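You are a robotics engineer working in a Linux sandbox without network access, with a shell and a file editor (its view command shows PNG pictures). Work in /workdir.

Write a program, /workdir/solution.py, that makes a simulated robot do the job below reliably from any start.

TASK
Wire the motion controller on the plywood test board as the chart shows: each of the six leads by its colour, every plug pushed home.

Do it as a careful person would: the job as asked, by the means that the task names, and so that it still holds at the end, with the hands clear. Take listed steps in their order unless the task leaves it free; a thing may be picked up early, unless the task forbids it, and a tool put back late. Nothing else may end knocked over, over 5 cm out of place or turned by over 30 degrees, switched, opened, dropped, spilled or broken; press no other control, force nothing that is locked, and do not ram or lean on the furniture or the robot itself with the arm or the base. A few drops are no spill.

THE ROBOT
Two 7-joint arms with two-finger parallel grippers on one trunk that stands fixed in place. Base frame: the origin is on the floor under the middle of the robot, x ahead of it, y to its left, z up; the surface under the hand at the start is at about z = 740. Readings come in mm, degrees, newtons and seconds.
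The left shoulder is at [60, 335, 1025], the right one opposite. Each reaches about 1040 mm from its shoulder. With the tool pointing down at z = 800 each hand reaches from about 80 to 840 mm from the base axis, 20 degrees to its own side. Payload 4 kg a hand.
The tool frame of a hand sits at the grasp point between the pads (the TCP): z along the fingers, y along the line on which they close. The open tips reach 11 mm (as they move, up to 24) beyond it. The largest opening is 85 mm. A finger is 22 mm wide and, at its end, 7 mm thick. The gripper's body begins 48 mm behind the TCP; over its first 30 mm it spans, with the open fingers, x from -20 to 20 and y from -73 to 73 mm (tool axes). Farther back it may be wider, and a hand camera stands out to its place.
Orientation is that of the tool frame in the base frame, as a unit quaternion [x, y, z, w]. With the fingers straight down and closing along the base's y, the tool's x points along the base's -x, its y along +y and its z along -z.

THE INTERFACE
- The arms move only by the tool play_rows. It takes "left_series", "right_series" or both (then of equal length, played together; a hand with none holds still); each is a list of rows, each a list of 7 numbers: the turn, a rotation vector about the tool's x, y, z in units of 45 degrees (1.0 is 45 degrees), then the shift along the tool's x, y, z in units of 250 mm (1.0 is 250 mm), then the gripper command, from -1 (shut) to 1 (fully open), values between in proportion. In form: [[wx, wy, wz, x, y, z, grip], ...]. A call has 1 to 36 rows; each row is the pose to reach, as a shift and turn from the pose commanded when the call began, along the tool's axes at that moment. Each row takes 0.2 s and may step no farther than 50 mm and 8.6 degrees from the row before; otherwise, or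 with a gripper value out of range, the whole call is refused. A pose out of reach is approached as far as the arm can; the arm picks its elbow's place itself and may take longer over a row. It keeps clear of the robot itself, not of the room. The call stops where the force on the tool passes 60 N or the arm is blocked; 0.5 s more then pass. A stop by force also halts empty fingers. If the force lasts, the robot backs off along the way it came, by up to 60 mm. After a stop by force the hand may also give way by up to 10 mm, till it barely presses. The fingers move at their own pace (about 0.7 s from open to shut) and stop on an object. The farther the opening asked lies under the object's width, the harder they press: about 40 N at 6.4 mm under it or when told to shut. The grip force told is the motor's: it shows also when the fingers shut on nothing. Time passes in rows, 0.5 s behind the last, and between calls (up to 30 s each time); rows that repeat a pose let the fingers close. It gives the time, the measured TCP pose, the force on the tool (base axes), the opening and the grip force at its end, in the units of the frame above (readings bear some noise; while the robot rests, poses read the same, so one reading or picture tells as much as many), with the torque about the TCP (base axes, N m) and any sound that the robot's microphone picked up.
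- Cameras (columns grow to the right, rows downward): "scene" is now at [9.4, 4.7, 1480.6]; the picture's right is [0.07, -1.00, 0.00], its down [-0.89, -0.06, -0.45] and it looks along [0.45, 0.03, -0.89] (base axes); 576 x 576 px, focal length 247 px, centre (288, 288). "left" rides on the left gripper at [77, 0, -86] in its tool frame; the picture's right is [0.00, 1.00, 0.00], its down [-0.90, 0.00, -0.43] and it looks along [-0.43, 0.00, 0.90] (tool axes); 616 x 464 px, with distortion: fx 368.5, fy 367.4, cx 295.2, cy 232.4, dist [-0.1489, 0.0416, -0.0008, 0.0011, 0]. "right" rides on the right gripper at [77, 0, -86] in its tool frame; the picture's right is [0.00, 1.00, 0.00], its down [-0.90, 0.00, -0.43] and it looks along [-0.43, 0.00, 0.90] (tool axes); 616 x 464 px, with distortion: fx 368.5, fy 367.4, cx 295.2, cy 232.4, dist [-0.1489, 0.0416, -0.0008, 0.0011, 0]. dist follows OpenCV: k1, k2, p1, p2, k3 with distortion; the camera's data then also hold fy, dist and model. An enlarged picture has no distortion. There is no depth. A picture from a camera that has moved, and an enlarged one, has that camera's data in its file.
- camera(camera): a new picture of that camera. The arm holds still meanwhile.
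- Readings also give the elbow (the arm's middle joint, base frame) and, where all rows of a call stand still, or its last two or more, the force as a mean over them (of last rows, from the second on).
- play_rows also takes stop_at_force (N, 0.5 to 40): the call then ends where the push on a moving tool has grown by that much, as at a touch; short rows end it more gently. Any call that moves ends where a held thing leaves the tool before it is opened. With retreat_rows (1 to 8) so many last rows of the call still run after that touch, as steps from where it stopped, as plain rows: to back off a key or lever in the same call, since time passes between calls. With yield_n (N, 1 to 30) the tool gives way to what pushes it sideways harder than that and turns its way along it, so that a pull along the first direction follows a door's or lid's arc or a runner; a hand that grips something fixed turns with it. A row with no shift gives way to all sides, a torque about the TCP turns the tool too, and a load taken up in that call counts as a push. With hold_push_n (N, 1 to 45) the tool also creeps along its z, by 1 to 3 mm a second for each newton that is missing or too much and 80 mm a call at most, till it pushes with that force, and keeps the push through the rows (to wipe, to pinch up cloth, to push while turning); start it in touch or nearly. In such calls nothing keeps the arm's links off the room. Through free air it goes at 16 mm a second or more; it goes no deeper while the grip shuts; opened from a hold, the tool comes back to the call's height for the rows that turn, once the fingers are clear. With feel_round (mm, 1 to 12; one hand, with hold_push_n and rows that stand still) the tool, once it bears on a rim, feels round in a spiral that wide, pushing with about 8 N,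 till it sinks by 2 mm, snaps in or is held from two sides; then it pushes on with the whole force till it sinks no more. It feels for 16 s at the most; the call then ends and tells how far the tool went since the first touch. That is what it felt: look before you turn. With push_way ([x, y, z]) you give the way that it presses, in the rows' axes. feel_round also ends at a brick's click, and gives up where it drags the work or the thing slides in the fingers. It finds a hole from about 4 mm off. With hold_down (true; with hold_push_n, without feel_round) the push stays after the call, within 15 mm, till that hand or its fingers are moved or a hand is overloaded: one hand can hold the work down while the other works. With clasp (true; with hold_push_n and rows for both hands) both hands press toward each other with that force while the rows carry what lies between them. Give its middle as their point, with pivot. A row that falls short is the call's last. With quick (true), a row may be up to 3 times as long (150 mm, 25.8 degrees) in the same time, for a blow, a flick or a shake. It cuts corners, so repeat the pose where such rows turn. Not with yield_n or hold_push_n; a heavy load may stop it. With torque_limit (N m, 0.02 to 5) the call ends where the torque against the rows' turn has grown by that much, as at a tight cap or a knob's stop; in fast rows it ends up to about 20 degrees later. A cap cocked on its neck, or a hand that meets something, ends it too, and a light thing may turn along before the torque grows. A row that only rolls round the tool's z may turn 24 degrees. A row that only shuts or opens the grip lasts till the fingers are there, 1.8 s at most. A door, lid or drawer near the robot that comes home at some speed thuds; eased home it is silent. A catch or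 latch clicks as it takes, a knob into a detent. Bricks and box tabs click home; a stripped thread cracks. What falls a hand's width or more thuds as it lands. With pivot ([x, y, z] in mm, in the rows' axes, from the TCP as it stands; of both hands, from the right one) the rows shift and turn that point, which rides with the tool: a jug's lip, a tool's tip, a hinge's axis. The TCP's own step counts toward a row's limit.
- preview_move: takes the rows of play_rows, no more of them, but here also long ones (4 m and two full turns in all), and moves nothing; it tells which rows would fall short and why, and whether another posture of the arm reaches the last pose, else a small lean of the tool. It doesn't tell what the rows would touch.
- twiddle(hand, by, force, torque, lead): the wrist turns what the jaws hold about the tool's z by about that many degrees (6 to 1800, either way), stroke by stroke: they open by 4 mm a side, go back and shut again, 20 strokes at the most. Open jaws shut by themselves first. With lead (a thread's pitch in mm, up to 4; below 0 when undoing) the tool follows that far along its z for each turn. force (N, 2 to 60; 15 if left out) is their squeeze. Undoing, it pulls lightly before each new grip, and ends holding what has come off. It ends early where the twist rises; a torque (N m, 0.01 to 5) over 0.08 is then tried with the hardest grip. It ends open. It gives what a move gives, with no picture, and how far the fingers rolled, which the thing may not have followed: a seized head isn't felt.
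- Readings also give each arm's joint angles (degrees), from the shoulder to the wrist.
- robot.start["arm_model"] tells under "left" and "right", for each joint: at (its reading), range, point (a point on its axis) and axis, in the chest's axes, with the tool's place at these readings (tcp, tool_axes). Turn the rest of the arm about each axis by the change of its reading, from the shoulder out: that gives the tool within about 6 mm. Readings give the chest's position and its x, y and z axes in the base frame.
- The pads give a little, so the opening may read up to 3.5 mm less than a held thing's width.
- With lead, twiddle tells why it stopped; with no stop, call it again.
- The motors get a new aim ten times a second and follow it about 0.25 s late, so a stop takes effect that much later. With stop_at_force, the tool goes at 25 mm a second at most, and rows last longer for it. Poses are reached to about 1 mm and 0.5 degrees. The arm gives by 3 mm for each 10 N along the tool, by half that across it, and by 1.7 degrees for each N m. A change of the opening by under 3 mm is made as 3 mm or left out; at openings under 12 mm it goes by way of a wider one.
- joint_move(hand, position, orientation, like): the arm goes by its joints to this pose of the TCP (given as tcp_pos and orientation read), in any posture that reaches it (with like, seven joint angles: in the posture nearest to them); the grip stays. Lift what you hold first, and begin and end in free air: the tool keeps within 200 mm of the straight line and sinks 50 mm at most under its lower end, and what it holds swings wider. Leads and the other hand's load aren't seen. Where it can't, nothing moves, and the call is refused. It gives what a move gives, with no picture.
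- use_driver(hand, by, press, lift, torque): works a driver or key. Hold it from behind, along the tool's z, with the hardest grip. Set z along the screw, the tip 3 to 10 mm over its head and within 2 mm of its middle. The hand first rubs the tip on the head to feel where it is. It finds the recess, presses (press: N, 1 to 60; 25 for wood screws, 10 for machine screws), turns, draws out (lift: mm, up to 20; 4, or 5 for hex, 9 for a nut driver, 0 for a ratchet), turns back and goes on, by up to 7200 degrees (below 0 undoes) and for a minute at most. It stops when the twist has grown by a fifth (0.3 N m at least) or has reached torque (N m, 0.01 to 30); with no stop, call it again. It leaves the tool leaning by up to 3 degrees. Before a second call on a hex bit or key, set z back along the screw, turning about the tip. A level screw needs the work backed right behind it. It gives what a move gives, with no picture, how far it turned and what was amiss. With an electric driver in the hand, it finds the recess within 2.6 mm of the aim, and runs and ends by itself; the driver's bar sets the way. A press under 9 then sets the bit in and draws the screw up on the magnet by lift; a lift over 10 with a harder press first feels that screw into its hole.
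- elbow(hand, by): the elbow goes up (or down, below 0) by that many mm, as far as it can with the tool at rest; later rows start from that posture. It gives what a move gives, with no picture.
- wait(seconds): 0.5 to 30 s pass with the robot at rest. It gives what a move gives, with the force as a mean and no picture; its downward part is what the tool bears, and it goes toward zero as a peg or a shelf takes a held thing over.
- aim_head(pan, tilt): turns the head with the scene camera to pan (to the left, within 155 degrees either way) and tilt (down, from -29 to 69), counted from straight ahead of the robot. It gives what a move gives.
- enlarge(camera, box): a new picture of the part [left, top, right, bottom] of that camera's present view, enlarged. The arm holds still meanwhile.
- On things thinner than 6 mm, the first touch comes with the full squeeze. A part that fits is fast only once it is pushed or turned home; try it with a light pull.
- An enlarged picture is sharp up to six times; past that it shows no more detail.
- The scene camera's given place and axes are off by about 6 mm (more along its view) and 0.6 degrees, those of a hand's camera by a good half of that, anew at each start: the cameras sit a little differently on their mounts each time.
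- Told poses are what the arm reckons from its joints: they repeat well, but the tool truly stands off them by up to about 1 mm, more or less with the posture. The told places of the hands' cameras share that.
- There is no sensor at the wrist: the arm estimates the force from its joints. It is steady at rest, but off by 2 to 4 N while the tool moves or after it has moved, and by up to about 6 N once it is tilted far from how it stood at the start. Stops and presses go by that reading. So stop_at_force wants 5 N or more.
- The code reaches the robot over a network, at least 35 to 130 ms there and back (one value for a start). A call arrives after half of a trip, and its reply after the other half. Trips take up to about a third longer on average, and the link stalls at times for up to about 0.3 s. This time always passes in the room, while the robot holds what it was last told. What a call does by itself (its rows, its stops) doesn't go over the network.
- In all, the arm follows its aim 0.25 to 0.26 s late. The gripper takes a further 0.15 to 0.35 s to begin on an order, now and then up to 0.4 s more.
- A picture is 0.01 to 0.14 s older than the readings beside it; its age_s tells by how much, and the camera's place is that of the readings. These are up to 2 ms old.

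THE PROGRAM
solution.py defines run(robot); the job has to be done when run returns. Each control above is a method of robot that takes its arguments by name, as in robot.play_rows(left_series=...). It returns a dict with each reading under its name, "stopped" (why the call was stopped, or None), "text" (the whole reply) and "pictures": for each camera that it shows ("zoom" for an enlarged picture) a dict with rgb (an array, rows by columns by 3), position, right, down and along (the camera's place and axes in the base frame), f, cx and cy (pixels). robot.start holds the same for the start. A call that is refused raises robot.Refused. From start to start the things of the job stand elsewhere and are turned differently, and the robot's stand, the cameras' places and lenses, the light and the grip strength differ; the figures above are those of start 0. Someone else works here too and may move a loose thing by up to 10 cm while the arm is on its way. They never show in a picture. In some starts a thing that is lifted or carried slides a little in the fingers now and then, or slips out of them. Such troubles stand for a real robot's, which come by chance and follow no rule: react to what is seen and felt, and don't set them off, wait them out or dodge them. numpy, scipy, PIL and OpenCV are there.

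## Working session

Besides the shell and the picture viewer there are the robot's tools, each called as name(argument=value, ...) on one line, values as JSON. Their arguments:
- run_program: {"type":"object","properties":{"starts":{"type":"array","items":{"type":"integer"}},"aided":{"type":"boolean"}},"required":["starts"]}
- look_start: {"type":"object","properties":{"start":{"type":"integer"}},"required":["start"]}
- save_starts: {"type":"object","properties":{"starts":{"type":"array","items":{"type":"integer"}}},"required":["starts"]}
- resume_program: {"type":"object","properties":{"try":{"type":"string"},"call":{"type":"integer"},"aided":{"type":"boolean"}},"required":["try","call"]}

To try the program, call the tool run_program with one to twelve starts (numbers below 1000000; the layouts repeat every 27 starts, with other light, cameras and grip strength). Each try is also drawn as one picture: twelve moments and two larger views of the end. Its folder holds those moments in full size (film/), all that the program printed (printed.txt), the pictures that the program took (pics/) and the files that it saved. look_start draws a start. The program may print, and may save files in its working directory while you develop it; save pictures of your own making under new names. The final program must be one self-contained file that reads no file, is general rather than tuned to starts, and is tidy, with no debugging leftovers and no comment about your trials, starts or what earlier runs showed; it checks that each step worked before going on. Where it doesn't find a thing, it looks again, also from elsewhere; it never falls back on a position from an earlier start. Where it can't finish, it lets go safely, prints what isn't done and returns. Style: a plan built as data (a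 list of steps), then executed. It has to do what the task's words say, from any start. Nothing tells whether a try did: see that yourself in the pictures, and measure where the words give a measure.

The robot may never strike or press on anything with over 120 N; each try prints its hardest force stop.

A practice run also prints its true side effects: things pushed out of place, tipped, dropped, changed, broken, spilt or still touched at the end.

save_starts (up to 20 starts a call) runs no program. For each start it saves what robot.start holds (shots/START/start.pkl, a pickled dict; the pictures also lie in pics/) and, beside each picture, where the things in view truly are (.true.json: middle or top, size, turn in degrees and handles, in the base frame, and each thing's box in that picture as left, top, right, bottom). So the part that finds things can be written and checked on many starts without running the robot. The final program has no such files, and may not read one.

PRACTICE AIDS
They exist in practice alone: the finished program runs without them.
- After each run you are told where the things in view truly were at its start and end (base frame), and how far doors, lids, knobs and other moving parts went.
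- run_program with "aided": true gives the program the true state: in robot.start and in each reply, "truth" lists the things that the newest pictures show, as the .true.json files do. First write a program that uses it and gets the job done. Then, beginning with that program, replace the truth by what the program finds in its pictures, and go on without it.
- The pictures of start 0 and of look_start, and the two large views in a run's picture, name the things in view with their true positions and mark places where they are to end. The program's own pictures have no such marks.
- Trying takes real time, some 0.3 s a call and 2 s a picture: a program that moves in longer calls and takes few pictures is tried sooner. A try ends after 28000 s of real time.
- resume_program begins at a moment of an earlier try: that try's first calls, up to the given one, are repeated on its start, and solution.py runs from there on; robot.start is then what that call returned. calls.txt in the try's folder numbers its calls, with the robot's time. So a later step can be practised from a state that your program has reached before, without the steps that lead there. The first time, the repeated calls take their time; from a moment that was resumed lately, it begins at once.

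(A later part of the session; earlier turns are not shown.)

View /workdir/out/scenes0.png

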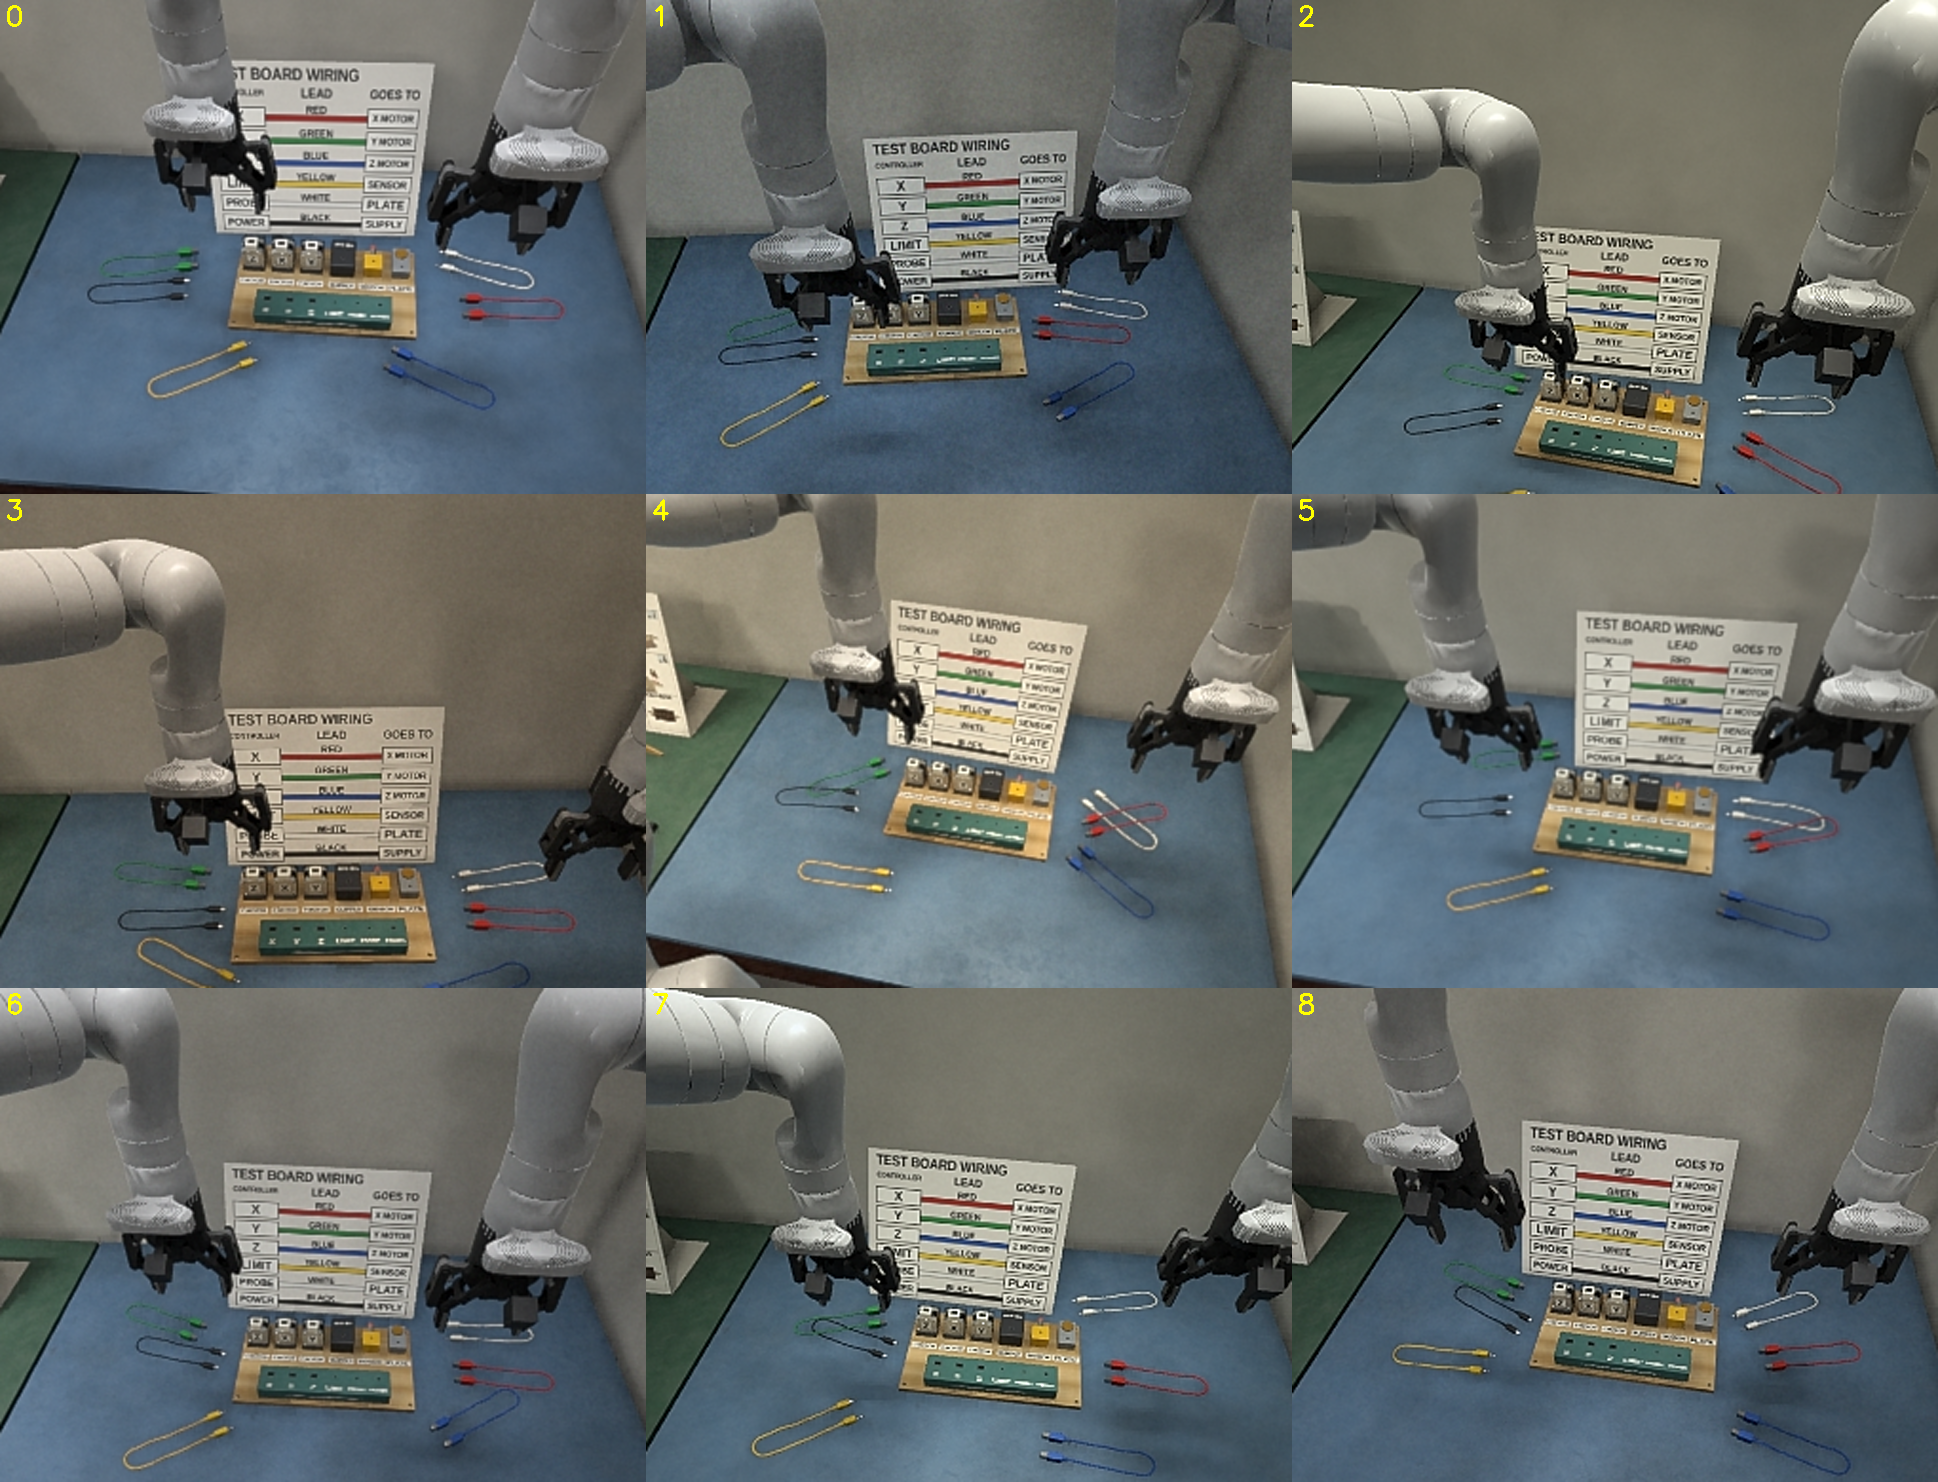

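View /workdir/out/scenes1.png

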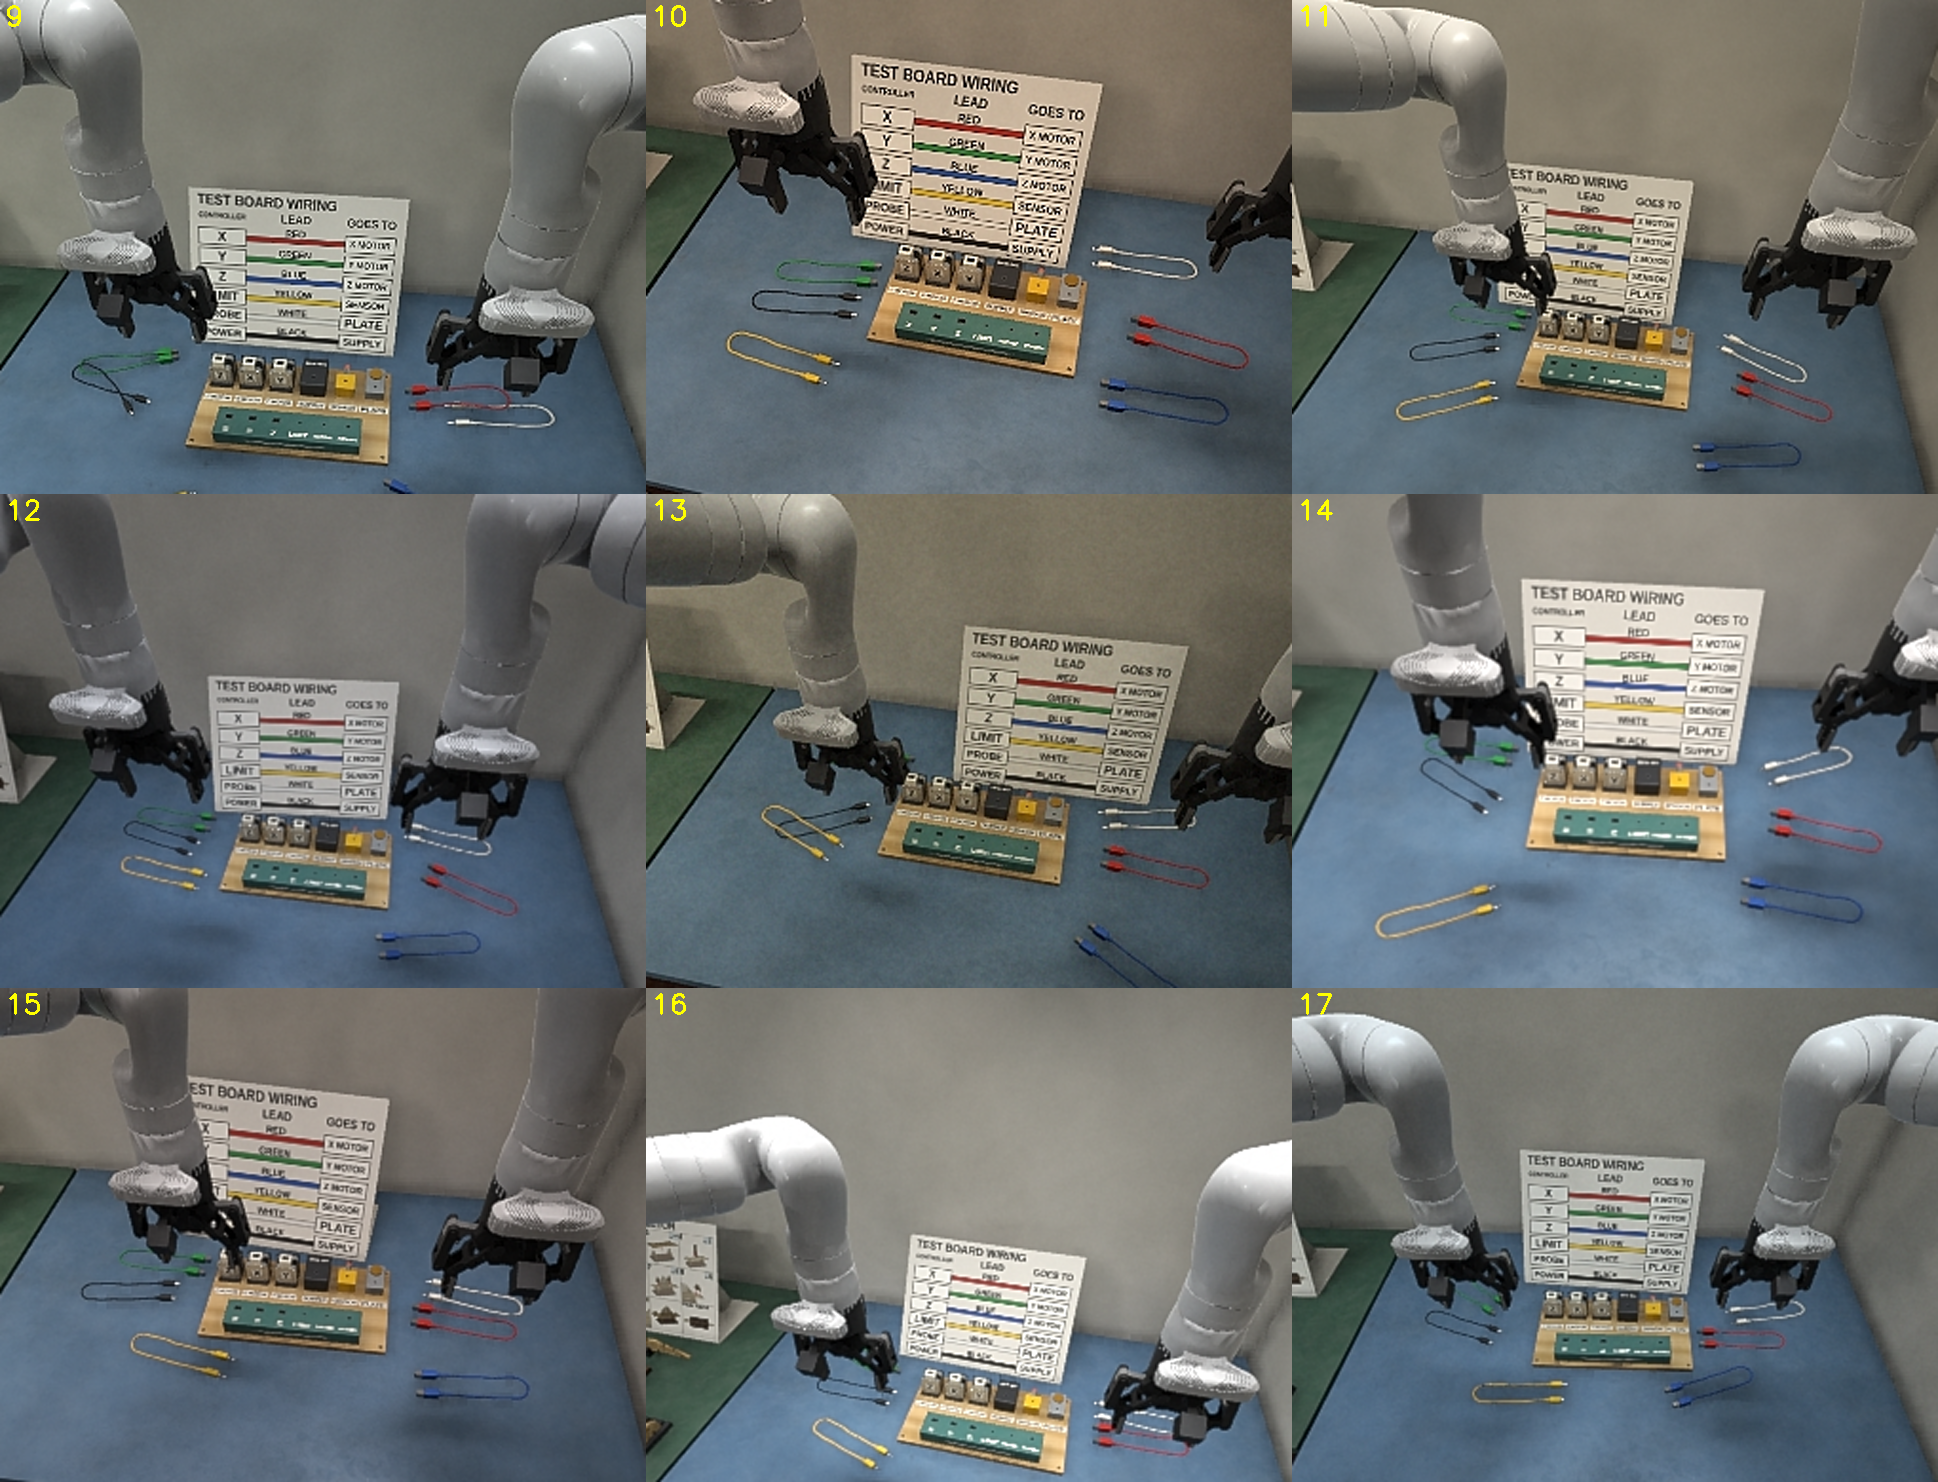

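View /workdir/out/scenes2.png

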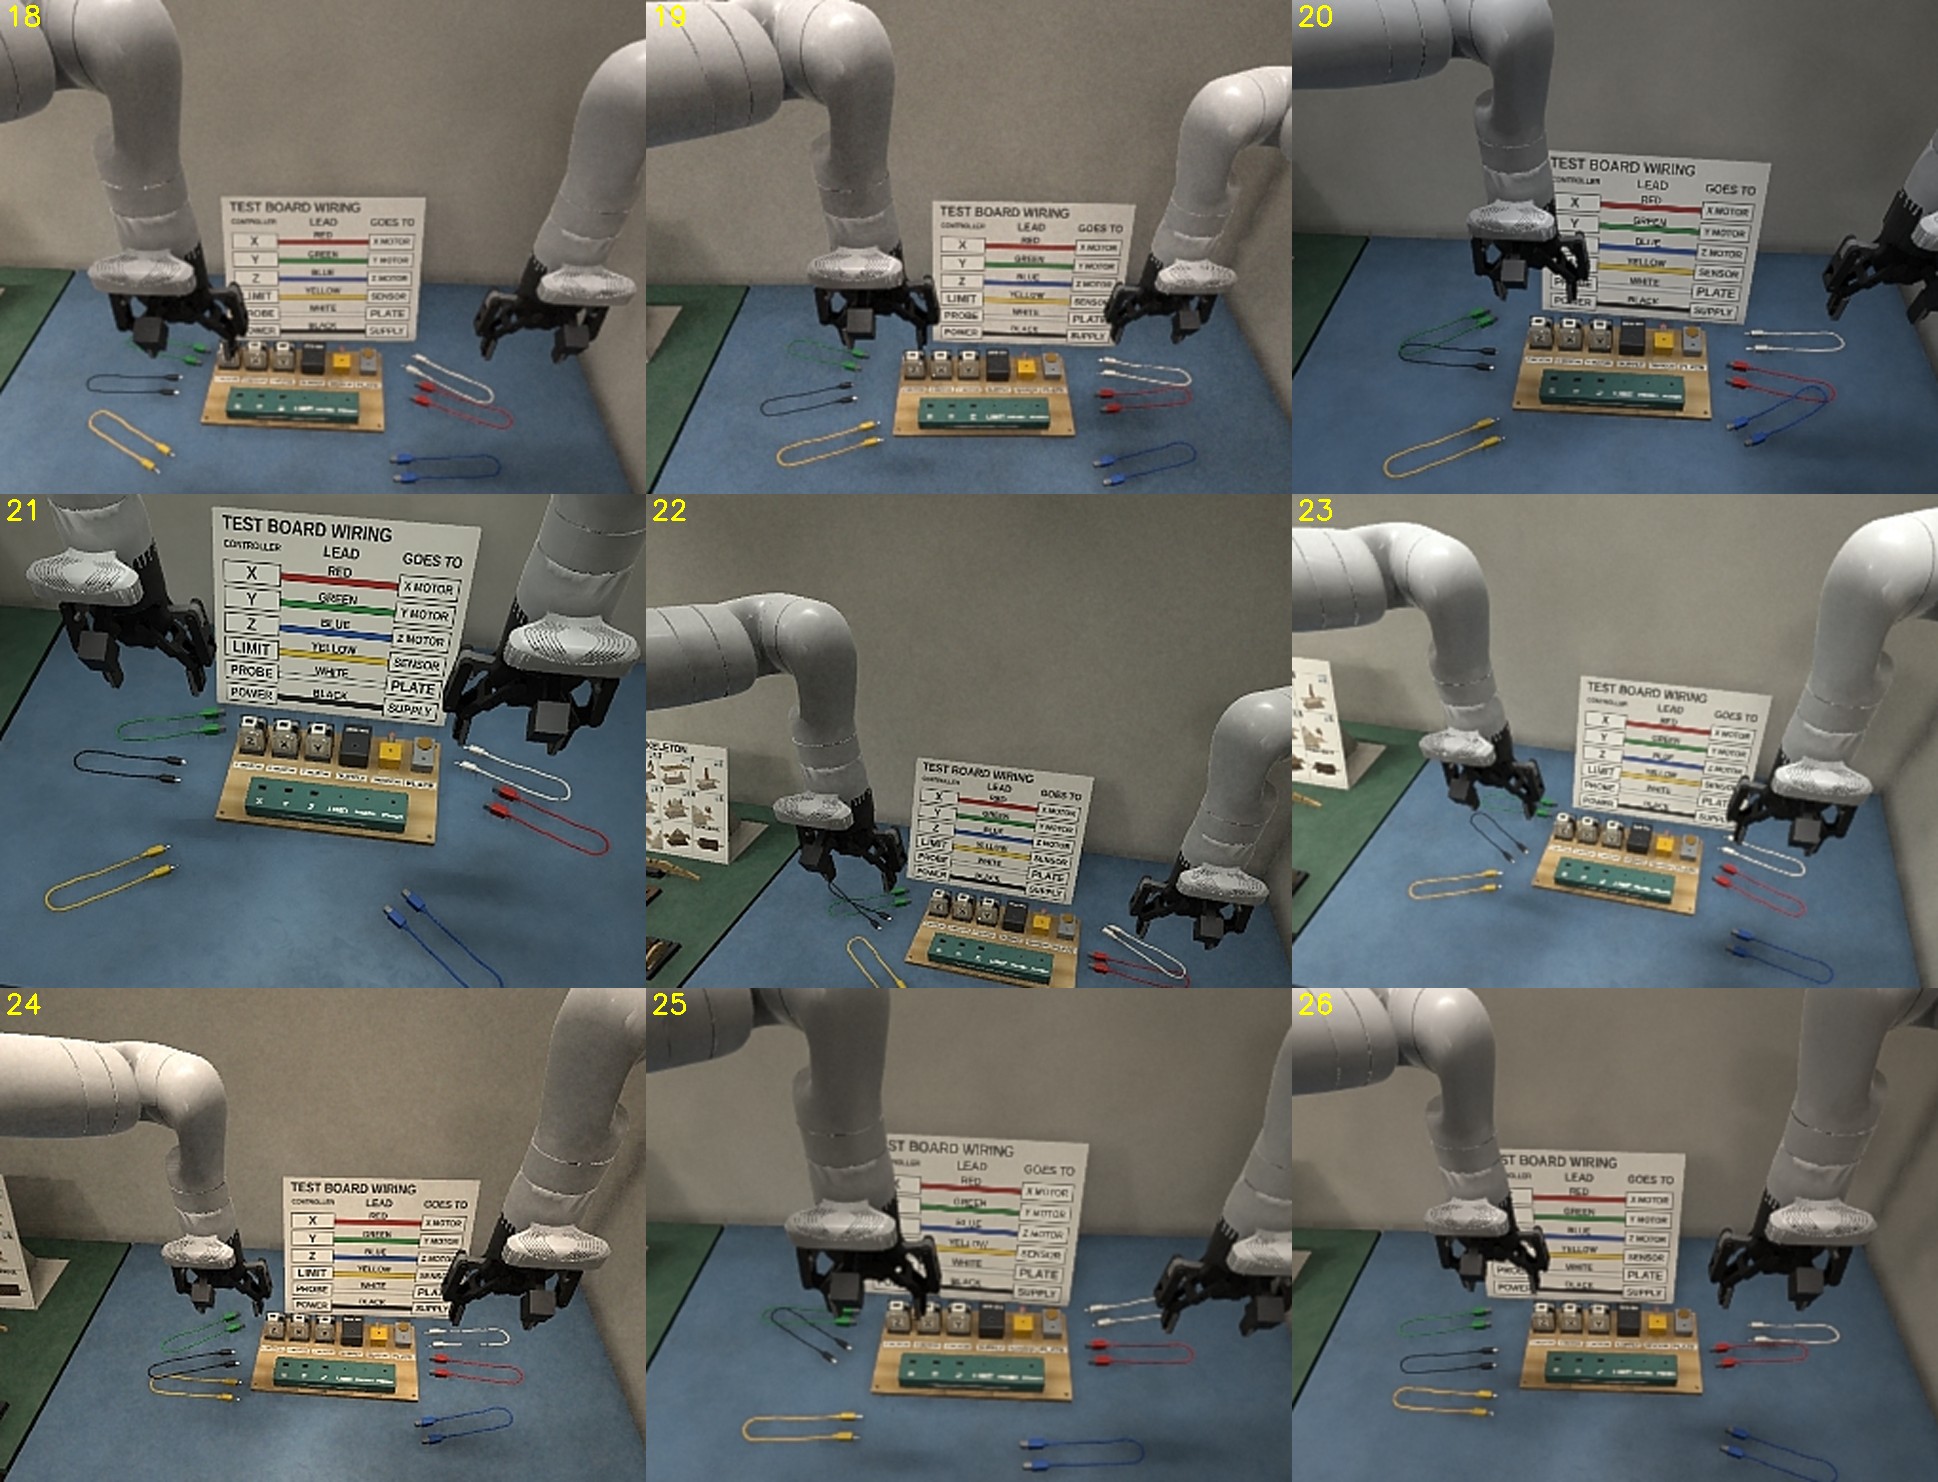

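```bash
cd /workdir; python3 -c "
import json
names=set()
for s in range(27):
    T={}
    for c in ['scene','left','right']:
        for t in json.load(open(f'shots/{s}/pics/000_{c}.true.json'))['things']:
            names.add(t['name'])
            T[(t['name'],tuple(t.get('centre',[0])))]=t
    print(s,' '.join(f\"{t['name'][:3]}({t['centre'][0]:.0f},{t['centre'][1]:.0f},{t['centre'][2]:.0f};{t['yaw']:.0f})\" for k,t in sorted(T.items()) if 'plug' in t['name']))
print(names)
"; python3 -c "
import pickle
for s in range(0,27,2):
    d=pickle.load(open(f'/workdir/shots/{s}/start.pkl','rb'))
    p=d['pictures']
    print(s,d['chest position'],d['left_tcp_pos'],d['right_tcp_pos'],p['scene']['position'],p['scene']['f'],p['left']['f'],p['left']['cx'],p['left']['cy'],p['left']['rgb'].shape,p['left'].get('dist'), p['left']['position']-d['left_tcp_pos'])
"
```

```text
0 blu(440,-114,747;-109) blu(477,-129,747;-102) gre(654,309,747;-74) gre(694,317,747;-72) red(575,-267,747;-83) red(615,-264,747;-76) whi(692,-220,746;-103) whi(731,-230,746;-87) yel(439,154,746;-57) yel(474,173,746;-48)
1 blu(472,-216,747;-57) blu(507,-196,747;-50) gre(742,283,747;-66) gre(780,296,747;-64) red(664,-200,747;-95) red(703,-206,747;-88) whi(744,-257,746;-103) whi(782,-267,746;-88) yel(527,243,746;-55) yel(562,264,746;-45)
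2 blu(479,-77,747;-123) blu(511,-101,747;-116) gre(670,361,747;-89) gre(710,358,747;-87) red(609,-131,747;-110) red(646,-147,747;-103) whi(714,-149,746;-75) whi(752,-139,746;-59) yel(393,247,746;-69) yel(432,258,746;-60)
3 blu(419,-197,747;-67) blu(457,-184,747;-60) gre(694,245,747;-95) gre(734,238,747;-92) red(590,-296,747;-89) red(630,-298,747;-82) whi(678,-300,746;-76) whi(717,-291,746;-61) yel(453,173,746;-115) yel(487,153,746;-106)
4 blu(518,-113,747;-122) blu(550,-136,747;-116) gre(682,359,747;-37) gre(715,384,747;-68) red(608,-151,748;-60) red(641,-140,748;-58) whi(687,-126,746;-75) whi(719,-153,746;52) yel(377,270,746;-85) yel(417,271,746;-75)
5 blu(433,-140,747;-95) blu(472,-146,747;-88) gre(777,280,747;-65) gre(814,294,747;-62) red(593,-197,747;6) red(619,-182,748;-59) whi(670,-148,746;-32) whi(713,-161,746;-90) yel(430,210,746;-62) yel(466,226,746;-53)
6 blu(454,-223,747;-52) blu(487,-200,747;-46) gre(679,330,747;-105) gre(716,316,747;-103) red(592,-261,747;-89) red(632,-263,747;-83) whi(707,-252,746;-86) whi(747,-250,746;-70) yel(446,210,746;-55) yel(481,230,746;-46)
7 blu(403,-102,747;-91) blu(443,-104,747;-84) gre(675,288,748;-73) gre(715,301,747;5) red(586,-225,747;-89) red(626,-227,747;-82) whi(770,-172,746;-72) whi(808,-160,746;-56) yel(433,276,746;-52) yel(467,298,746;-43)
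8 blu(428,-160,747;-102) blu(467,-170,747;-95) gre(687,354,747;-102) gre(725,342,747;-100) red(592,-221,747;-70) red(630,-209,747;-63) whi(686,-171,746;-57) whi(720,-150,746;-41) yel(488,349,746;-85) yel(528,349,746;-75)
9 blu(433,-55,747;-107) blu(471,-70,747;-101) gre(717,400,747;-151) gre(735,407,747;176) red(649,-113,748;-78) red(688,-105,747;61) whi(617,-183,746;-82) whi(657,-179,746;-28) yel(378,261,746;-56) yel(413,281,746;-47)
10 blu(473,-123,747;-84) blu(513,-121,747;-77) gre(636,346,747;-78) gre(676,351,747;-75) red(614,-156,747;-93) red(654,-161,747;-87) whi(775,-79,746;-86) whi(815,-77,746;-70) yel(417,362,746;-95) yel(457,356,746;-85)
11 blu(395,-102,747;-74) blu(434,-93,747;-67) gre(676,353,747;-89) gre(716,350,747;-86) red(579,-163,747;-102) red(618,-173,747;-95) whi(685,-127,746;-110) whi(723,-142,746;-95) yel(470,351,746;-60) yel(506,368,746;-51)
12 blu(457,-65,747;-74) blu(496,-56,747;-67) gre(736,397,747;-91) gre(775,393,747;-88) red(648,-143,747;-108) red(685,-158,747;-101) whi(772,-104,746;-97) whi(812,-110,746;-81) yel(563,368,746;-96) yel(602,361,746;-86)
13 blu(442,-111,747;-118) blu(476,-132,747;-111) gre(801,326,747;-83) gre(841,327,747;-81) red(627,-150,747;-90) red(667,-152,747;-84) whi(731,-148,746;-75) whi(770,-138,746;-59) yel(540,414,747;-114) yel(580,396,747;-114)
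14 blu(430,-200,747;-93) blu(470,-204,747;-86) gre(719,289,747;-94) gre(758,282,747;-91) red(586,-258,747;-97) red(625,-265,747;-90) whi(709,-266,746;-64) whi(745,-249,746;-48) yel(384,249,746;-64) yel(421,264,746;-54)
15 blu(485,-135,747;-81) blu(525,-132,747;-74) gre(724,351,747;-89) gre(764,348,747;-87) red(642,-122,747;-91) red(681,-125,747;-84) whi(715,-144,746;-98) whi(755,-150,746;-82) yel(483,253,746;-98) yel(522,244,746;-88)
16 blu(482,-96,747;-111) blu(519,-113,747;-105) gre(741,406,747;-110) gre(777,389,747;-108) red(666,-133,747;-83) red(706,-130,747;-76) whi(739,-129,746;-91) whi(779,-130,746;-75) yel(492,334,746;-105) yel(530,321,746;-96)
17 blu(479,-128,747;-63) blu(515,-112,747;-56) gre(727,335,747;-121) gre(759,311,747;-119) red(638,-197,747;-85) red(678,-196,747;-78) whi(711,-279,746;-75) whi(750,-269,746;-59) yel(474,139,746;-84) yel(514,140,746;-74)
18 blu(462,-140,747;-79) blu(502,-135,747;-73) gre(727,306,747;-101) gre(765,295,747;-99) red(644,-181,747;-106) red(681,-195,747;-99) whi(730,-168,746;-119) whi(765,-188,746;-103) yel(464,326,746;-116) yel(499,305,746;-107)
19 blu(416,-263,747;-70) blu(455,-251,747;-63) gre(695,266,747;-103) gre(733,253,747;-100) red(579,-287,747;-65) red(618,-281,747;-85) whi(676,-299,746;-97) whi(713,-306,746;-92) yel(498,191,746;-68) yel(536,203,746;-58)
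20 blu(476,-230,747;30) blu(507,-201,747;-19) gre(724,293,747;-23) gre(746,314,747;23) red(596,-209,747;-99) red(638,-214,747;-74) whi(686,-259,746;-84) whi(726,-255,746;-68) yel(445,224,746;-59) yel(480,242,746;-49)
21 blu(376,-53,747;-126) blu(407,-78,747;-119) gre(703,303,747;-70) gre(742,313,747;-67) red(594,-202,747;-108) red(631,-217,747;-101) whi(681,-152,746;-106) whi(719,-164,746;-91) yel(406,309,746;-54) yel(440,330,746;-44)
22 blu(478,-19,747;-95) blu(518,-25,747;-88) gre(730,371,747;-159) gre(765,389,747;-115) red(644,-101,747;-20) red(675,-99,747;-2) whi(752,-113,746;-124) whi(766,-131,746;174) yel(471,310,746;-124) yel(502,285,746;-114)
23 blu(446,-149,747;-97) blu(486,-156,747;-90) gre(731,346,747;-85) gre(771,345,747;-83) red(614,-105,747;-106) red(652,-118,747;-99) whi(707,-112,746;-102) whi(746,-120,746;-86) yel(488,386,746;-65) yel(526,400,746;-56)
24 blu(426,-179,747;-69) blu(464,-167,747;-62) gre(687,271,747;-59) gre(721,289,747;98) red(590,-205,747;-89) red(630,-207,747;-82) whi(672,-204,746;-81) whi(711,-198,746;-65) yel(490,245,746;-86) yel(530,244,746;-76)
25 blu(431,-90,747;-80) blu(471,-85,747;-73) gre(732,284,748;-90) gre(764,282,747;-107) red(656,-213,747;-82) red(696,-210,747;-75) whi(755,-227,746;-72) whi(794,-216,746;-57) yel(471,228,746;-82) yel(510,230,746;-73)
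26 blu(390,-200,747;-105) blu(428,-212,747;-98) gre(672,312,747;-74) gre(711,319,747;-71) red(588,-209,747;-71) red(628,-200,747;-54) whi(654,-284,746;-89) whi(694,-282,746;-71) yel(455,267,746;-90) yel(495,264,746;-80)
{'blue plug', 'yellow plug', 'red lead', 'yellow lead', 'green lead', 'black lead', 'white plug', 'green plug', 'white lead', 'red plug', 'blue lead'}
0 [-0.1, 0.0, 1024.6] [519.0, 161.3, 1031.8] [429.1, -165.4, 1075.7] [   9.4    4.7 1480.6] 246.8 368.5 295.2 232.4 (464, 616, 3) [-0.1489  0.0416 -0.0008  0.0011  0.    ] [-76.7   1.4  86.3]
2 [-0.1, 0.1, 1024.6] [492.3, 230.4, 1012.1] [444.1, -119.2, 1104.1] [  25.4   17.6 1501.1] 249.6 368.5 295.2 232.4 (464, 616, 3) [-0.1489  0.0416 -0.0008  0.0011  0.    ] [-77.8  -1.1  86.4]
4 [-0.0, -0.1, 1024.8] [526.8, 261.6, 1014.5] [510.5, -186.5, 1036.4] [  10.7   14.  1482.9] 219.8 368.5 295.2 232.4 (464, 616, 3) [-0.1489  0.0416 -0.0008  0.0011  0.    ] [-77.5  -1.6  86.6]
6 [0.1, 0.1, 1024.7] [500.5, 209.8, 1057.2] [427.4, -170.3, 1083.8] [  20.3    4.2 1491.7] 244.5 368.5 295.2 232.4 (464, 616, 3) [-0.1489  0.0416 -0.0008  0.0011  0.    ] [-78.    0.6  86.7]
8 [0.0, -0.0, 1024.7] [474.5, 265.1, 1084.0] [508.3, -192.0, 1029.3] [  16.8   11.5 1488.6] 245.2 368.5 295.2 232.4 (464, 616, 3) [-0.1489  0.0416 -0.0008  0.0011  0.    ] [-78.3  -0.2  86.4]
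10 [0.1, -0.2, 1024.7] [460.1, 289.4, 1071.0] [500.8, -210.3, 1046.8] [  13.2   14.2 1485.4] 278.8 368.5 295.2 232.4 (464, 616, 3) [-0.1489  0.0416 -0.0008  0.0011  0.    ] [-77.    1.2  86.2]
12 [0.0, 0.2, 1024.8] [461.9, 287.2, 1100.1] [451.4, -87.7, 1094.8] [  22.1   10.8 1494.8] 231.5 368.5 295.2 232.4 (464, 616, 3) [-0.1489  0.0416 -0.0008  0.0011  0.    ] [-78.2  -1.7  85.9]
14 [-0.1, -0.2, 1024.8] [426.4, 173.0, 1063.7] [479.7, -254.8, 1060.4] [  13.9    6.  1484.8] 261.3 368.5 295.2 232.4 (464, 616, 3) [-0.1489  0.0416 -0.0008  0.0011  0.    ] [-76.8   0.9  86.3]
16 [0.1, 0.1, 1024.6] [451.9, 303.0, 1040.0] [439.9, -133.6, 1058.2] [  27.6   19.6 1505.4] 233.9 368.5 295.2 232.4 (464, 616, 3) [-0.1489  0.0416 -0.0008  0.0011  0.    ] [-76.3  -1.8  86.5]
18 [-0.0, 0.1, 1024.7] [425.7, 174.2, 1090.3] [482.9, -249.0, 1052.4] [  24.6    3.5 1497.2] 252.5 368.5 295.2 232.4 (464, 616, 3) [-0.1489  0.0416 -0.0008  0.0011  0.    ] [-76.9   1.1  86.6]
20 [0.0, 0.1, 1024.8] [527.8, 128.6, 1016.4] [462.2, -286.0, 1071.8] [  20.2    3.3 1491.7] 258.2 368.5 295.2 232.4 (464, 616, 3) [-0.1489  0.0416 -0.0008  0.0011  0.    ] [-77.2  -1.2  86.3]
22 [-0.1, 0.1, 1024.8] [455.6, 296.3, 1080.2] [518.2, -162.5, 1011.0] [  28.7   21.6 1508.1] 233.1 368.5 295.2 232.4 (464, 616, 3) [-0.1489  0.0416 -0.0008  0.0011  0.    ] [-77.7   1.6  86.4]
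24 [0.1, 0.2, 1024.7] [505.1, 200.0, 998.5] [423.0, -182.0, 1089.8] [  19.5    6.1 1490.9] 221.8 368.5 295.2 232.4 (464, 616, 3) [-0.1489  0.0416 -0.0008  0.0011  0.    ] [-76.9   1.6  86.3]
26 [0.0, 0.1, 1024.9] [511.5, 183.8, 1022.4] [428.6, -166.1, 1085.8] [  18.6    3.  1489.8] 241.8 368.5 295.2 232.4 (464, 616, 3) [-0.1489  0.0416 -0.0008  0.0011  0.    ] [-76.    1.   86.5]
```

```bash
cd /workdir; cat > dev/lib0.py <<'E'
import math, time, pickle
import numpy as np, cv2
from scipy.spatial.transform import Rotation as Rot

UP = np.array([0, 0, 1.0])
CAM_AT = np.array([77.0, 0, -86.0])
DOWN = np.diag([-1.0, 1, -1])
def unit(v):
    v = np.asarray(v, float); return v / np.linalg.norm(v)
def rot(axis, deg):
    return Rot.from_rotvec(unit(axis) * math.radians(deg)).as_matrix()
def frame(z, y):
    z = unit(z); y = unit(np.asarray(y, float) - z * np.dot(y, z))
    return np.column_stack([np.cross(y, z), y, z])

class Arm:
    def __init__(s, robot, hand):
        s.robot, s.hand = robot, hand
        s.read(robot.start); s.sync(); s.grip = s.r[hand + '_grip_width']
    def read(s, r):
        s.r = r
        s.mp = np.array(r[s.hand + '_tcp_pos'], float)
        s.mR = Rot.from_quat(r[s.hand + '_orientation']).as_matrix()
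        return r
    def sync(s):
        s.p, s.R = s.mp.copy(), s.mR.copy()
    def rows(s, way, step=40, turn=7.5):
        out = []; p0, R0 = s.p, s.R
        for p, R, g in way:
            rv = Rot.from_matrix(R0.T @ R).as_rotvec()
            n = max(1, math.ceil(np.linalg.norm(p - p0) / step), math.ceil(math.degrees(np.linalg.norm(rv)) / turn))
            for i in range(1, n + 1):
                out.append((p0 + (p - p0) * i / n, R0 @ Rot.from_rotvec(rv * i / n).as_matrix(), g))
            p0, R0 = p, R
        return out
    def enc(s, poses):
        return [[*map(float, Rot.from_matrix(s.R.T @ R).as_rotvec() / (math.pi / 4)), *map(float, s.R.T @ (p - s.p) / 250), float(np.clip(g / 42.5 - 1, -1, 1))] for p, R, g in poses]
    def go(s, p=None, R=None, g=None, step=40, turn=7.5, hold=0, **kw):
        p = s.p if p is None else np.array(p, float); R = s.R if R is None else R; g = s.grip if g is None else g
        poses = s.rows([(p, R, g)], step, turn) + [(p, R, g)] * hold
        s.grip = g
        while poses:
            part, poses = poses[:36], poses[36:]
            r = s.read(s.robot.play_rows(**{s.hand + '_series': s.enc(part)}, **kw))
            if r['stopped'] or kw.get('hold_push_n'):
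                s.sync(); print(s.hand, 'stopped', r['stopped']); break
            s.p, s.R = part[-1][0].copy(), part[-1][1].copy()
        return r
def ray(pic, uv):
    uv = np.atleast_2d(np.array(uv, float))
    K = np.array([[pic['f'], 0, pic['cx']], [0, pic.get('fy', pic['f']), pic['cy']], [0, 0, 1]])
    n = cv2.undistortPoints(uv[:, None], K, np.array(pic.get('dist', np.zeros(5)), float))[:, 0]
    return n[:, :1] * pic['right'] + n[:, 1:] * pic['down'] + pic['along']
def on_plane(pic, uv, z):
    d = ray(pic, uv); return pic['position'] + d * ((z - pic['position'][2]) / d[:, 2:])
def proj(pic, P):
    P = np.atleast_2d(np.array(P, float)) - pic['position']
    c = np.column_stack([P @ pic['right'], P @ pic['down'], P @ pic['along']])
    K = np.array([[pic['f'], 0, pic['cx']], [0, pic.get('fy', pic['f']), pic['cy']], [0, 0, 1]])
    return cv2.projectPoints(c, np.zeros(3), np.zeros(3), K, np.array(pic.get('dist', np.zeros(5)), float))[0][:, 0]
def look_pose(target, dist, along, right):
    along = unit(along); right = unit(np.array(right, float) - along * np.dot(right, along))
    down = np.cross(along, right)
    T = np.column_stack([[0, 1, 0], unit([-.903, 0, -.43]), unit([-.43, 0, .903])])
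    R = np.column_stack([right, down, along]) @ T.T
    return np.array(target, float) - along * dist - R @ CAM_AT, R
def keep(name, pic):
    pickle.dump(pic, open(name + '.pkl', 'wb')); return pic
E
python3 -c "
exec(open('dev/lib0.py').read())
d=pickle.load(open('shots/0/start.pkl','rb'))
p=d['pictures']['left']
print(on_plane(p,[(266,192),(222,192),(179,192),(138,193),(98,193),(60,193)],780))
print(on_plane(p,[(308,301),(253,301),(202,301)],790))
print(on_plane(p,[(8,141),(340,137)],750))
"
cat > dev/e1.py <<'E'
def zoom(robot, hand, P, half, name):
    pic = robot.camera(camera=hand)['pictures'][hand]
    keep(name + '_w', pic)
    u, v = proj(pic, P)[0]
    r = robot.enlarge(camera=hand, box=[u - half, v - half * .75, u + half, v + half * .75])
    keep(name, r['pictures']['zoom']); return r
def run(robot):
    L, Rr = Arm(robot, 'left'), Arm(robot, 'right')
    t = time.time()
    r = Rr.go([350, -350, 1050]); print(r['text'], r.keys(), list(r['pictures']))
    r = robot.aim_head(pan=0, tilt=40); print(r['text'], list(r['pictures']))
    r = robot.camera(camera='scene')
    p, R = look_pose([610, 10, 780], 300, [0.15, 0, -1], [0, 1, 0]); L.go(p, R)
    r = zoom(robot, 'left', [610, 10, 780], 200, 'board'); print(r['text'], {k: v for k, v in r['pictures']['zoom'].items() if k != 'rgb'}, r['pictures']['zoom']['rgb'].shape)
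    for i, y in enumerate([70, -60]):
        p, R = look_pose([560, y, 780], 190, [0, 0, -1], [0, 1, 0]); L.go(p, R)
        zoom(robot, 'left', [560, y, 780], 130, f'ctl{i}')
        p, R = look_pose([660, y, 790], 200, [0.2, 0, -1], [0, 1, 0]); L.go(p, R)
        zoom(robot, 'left', [665, y, 790], 140, f'dev{i}')
    for nm, P in [('green', [674, 313, 747]), ('black', [600, 313, 747]), ('yellow', [456, 163, 747])]:
        p, R = look_pose(P, 170, [0, 0, -1], [0, 1, 0]); L.go(L.p + [0, 0, 30]); L.go([p[0], p[1], L.p[2]], R); L.go(p, R)
        zoom(robot, 'left', P, 110, nm)
    L.go([400, 350, 1000], DOWN)
    for nm, P in [('blue', [458, -121, 747]), ('red', [595, -265, 747]), ('white', [711, -225, 747])]:
        p, R = look_pose(P, 170, [0, 0, -1], [0, 1, 0]); Rr.go(Rr.p + [0, 0, 30]); Rr.go([p[0], p[1], Rr.p[2]], R); Rr.go(p, R)
        zoom(robot, 'right', P, 110, nm)
    Rr.go([400, -350, 1000], DOWN)
    robot.camera(camera='scene')
    robot.aim_head(pan=-50, tilt=40); robot.camera(camera='scene')
    robot.aim_head(pan=50, tilt=40); robot.camera(camera='scene')
    print('real', time.time() - t)
E
cat dev/lib0.py dev/e1.py > solution.py
```

```text
[[559.88317748 134.66498463 780.        ]
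 [559.56813953  91.71494018 780.        ]
 [559.09055687  48.87426855 780.        ]
 [559.52295324   6.54825826 780.        ]
 [558.77603598 -36.30047748 780.        ]
 [557.92962733 -78.93888541 780.        ]]
[[681.72752965 176.59956168 790.        ]
 [681.7409889  116.58537217 790.        ]
 [682.32293604  60.0132336  790.        ]]
[[ 507.41659285 -147.59902459  750.        ]
 [ 512.37858439  207.62732969  750.        ]]
```

```bash
cd /workdir; sed -i 's/\[610, 10, 780\]/[610, 30, 780]/g; s/enumerate(\[70, -60\])/enumerate([110, -40])/' dev/e1.py; cat dev/lib0.py dev/e1.py > solution.py
```

```text
(no output)
```

run_program(starts=[0], aided=true)

```text
start 0: the program crashed; ended at 22 s after 23 calls; force stops 0; side effects: none; picture: runs/003_start0/film.png
truly, at the start (base frame, mm): red lead middle [602.0, -369.0, 743.0]; red plug middle [575.0, -267.0, 747.0], turned -83.0 degrees; red plug middle [615.0, -264.0, 747.0], turned -76.0 degrees; green lead middle [656.0, 414.0, 743.0]; green plug middle [654.0, 309.0, 747.0], turned -74.0 degrees; green plug middle [694.0, 317.0, 747.0], turned -72.0 degrees; blue lead middle [420.0, -217.0, 743.0]; blue plug middle [440.0, -114.0, 747.0], turned -109.0 degrees; blue plug middle [477.0, -129.0, 747.0], turned -102.0 degrees; yellow lead middle [407.0, 255.0, 743.0]; yellow plug middle [439.0, 154.0, 746.0], turned -57.0 degrees; yellow plug middle [474.0, 173.0, 746.0], turned -48.0 degrees; white lead middle [687.0, -325.0, 743.0]; white plug middle [692.0, -220.0, 746.0], turned -103.0 degrees; white plug middle [731.0, -230.0, 746.0], turned -87.0 degrees; black lead middle [586.0, 416.0, 743.0]
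truly, at the end (base frame, mm): red lead middle [602.0, -369.0, 743.0]; red plug middle [575.0, -267.0, 747.0], turned -83.0 degrees; red plug middle [615.0, -264.0, 747.0], turned -76.0 degrees; green lead middle [656.0, 414.0, 743.0]; green plug middle [654.0, 309.0, 747.0], turned -74.0 degrees; green plug middle [694.0, 317.0, 747.0], turned -72.0 degrees; blue lead middle [420.0, -217.0, 743.0]; blue plug middle [440.0, -114.0, 747.0], turned -109.0 degrees; blue plug middle [477.0, -129.0, 747.0], turned -102.0 degrees; yellow lead middle [407.0, 255.0, 743.0]; yellow plug middle [439.0, 154.0, 746.0], turned -57.0 degrees; yellow plug middle [474.0, 173.0, 746.0], turned -48.0 degrees; white lead middle [687.0, -325.0, 743.0]; white plug middle [692.0, -220.0, 746.0], turned -103.0 degrees; white plug middle [731.0, -230.0, 746.0], turned -87.0 degrees; black lead middle [586.0, 416.0, 743.0]
5.9, 8.0, 74.5, 175.4]
right_elbow: [47.9, -381.0, 1443.2]
right joints allow a turn about the tool's z of: [360.0, -70.0]
chest position: [-0.1, 0.0, 1024.6]
chest axes: [[1.0, 0.0, 0.0], [0.0, 1.0, 0.0], [0.0, 0.0, 1.0]]
head pan, tilt: [4.2, 63.2] dict_keys(['stopped', 'text', 'time_s', 'left_tcp_pos', 'left_orientation', 'left_ft_force', 'left_wrist_torque', 'left_grip_width', 'left_grasp_force', 'left_joint angles', 'left_elbow', 'right_tcp_pos', 'right_orientation', 'right_ft_force', 'right_wrist_torque', 'right_grip_width', 'right_grasp_force', 'right_joint angles', 'right_elbow', "right joints allow a turn about the tool's z of", 'chest position', 'chest axes', 'head pan, tilt', 'truth', 'pictures']) []
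time_s: 4.8
left_tcp_pos: [519.0, 161.3, 1031.8]
left_orientation: [0.002, 1.0, 0.001, 0.001]
left_ft_force: [-0.9, 0.0, -0.8]
left_wrist_torque: [-0.02, -0.08, -0.17]
left_grip_width: 85.1
left_grasp_force: 0.0
left_joint angles: [-3.0, 30.7, -39.8, 75.1, 19.4, 80.9, 144.3]
left_elbow: [269.9, 348.2, 1389.2]
right_tcp_pos: [350.1, -349.8, 1049.8]
right_orientation: [0.0, 1.0, 0.0, 0.0]
right_ft_force: [-0.8, 1.4, 0.0]
right_wrist_torque: [-0.05, 0.09, 0.0]
right_grip_width: 85.1
right_grasp_force: 0.1
right_joint angles: [-89.7, 7.8, -92.1, 105.9, 8.0, 74.5, 175.4]
right_elbow: [47.9, -381.0, 1443.2]
chest position: [-0.1, 0.0, 1024.6]
chest axes: [[1.0, 0.0, 0.0], [0.0, 1.0, 0.0], [0.0, 0.0, 1.0]]
head pan, tilt: [0.0, 40.0] []
1.42 times; it has an f, cx and cy of its own {'position': array([ 551.8,   46.7, 1081.5]), 'right': array([ 0.0022,  1.    , -0.0017]), 'down': array([ 0.9834, -0.0019,  0.1812]), 'along': array([ 0.1812, -0.0022, -0.9834]), 'f': 522.2, 'cx': 340.4, 'cy': 225.3, 'age_s': 0.032} (462, 616, 3)
Traceback (most recent call last):
  File "solution.py", line 90, in run
    zoom(robot, 'left', P, 110, nm)
    ~~~~^^^^^^^^^^^^^^^^^^^^^^^^^^^
  File "solution.py", line 73, in zoom
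    r = robot.enlarge(camera=hand, box=[u - half, v - half * .75, u + half, v + half * .75])
Refused: 496.68556607443963 is not a number from 0 to 464
```

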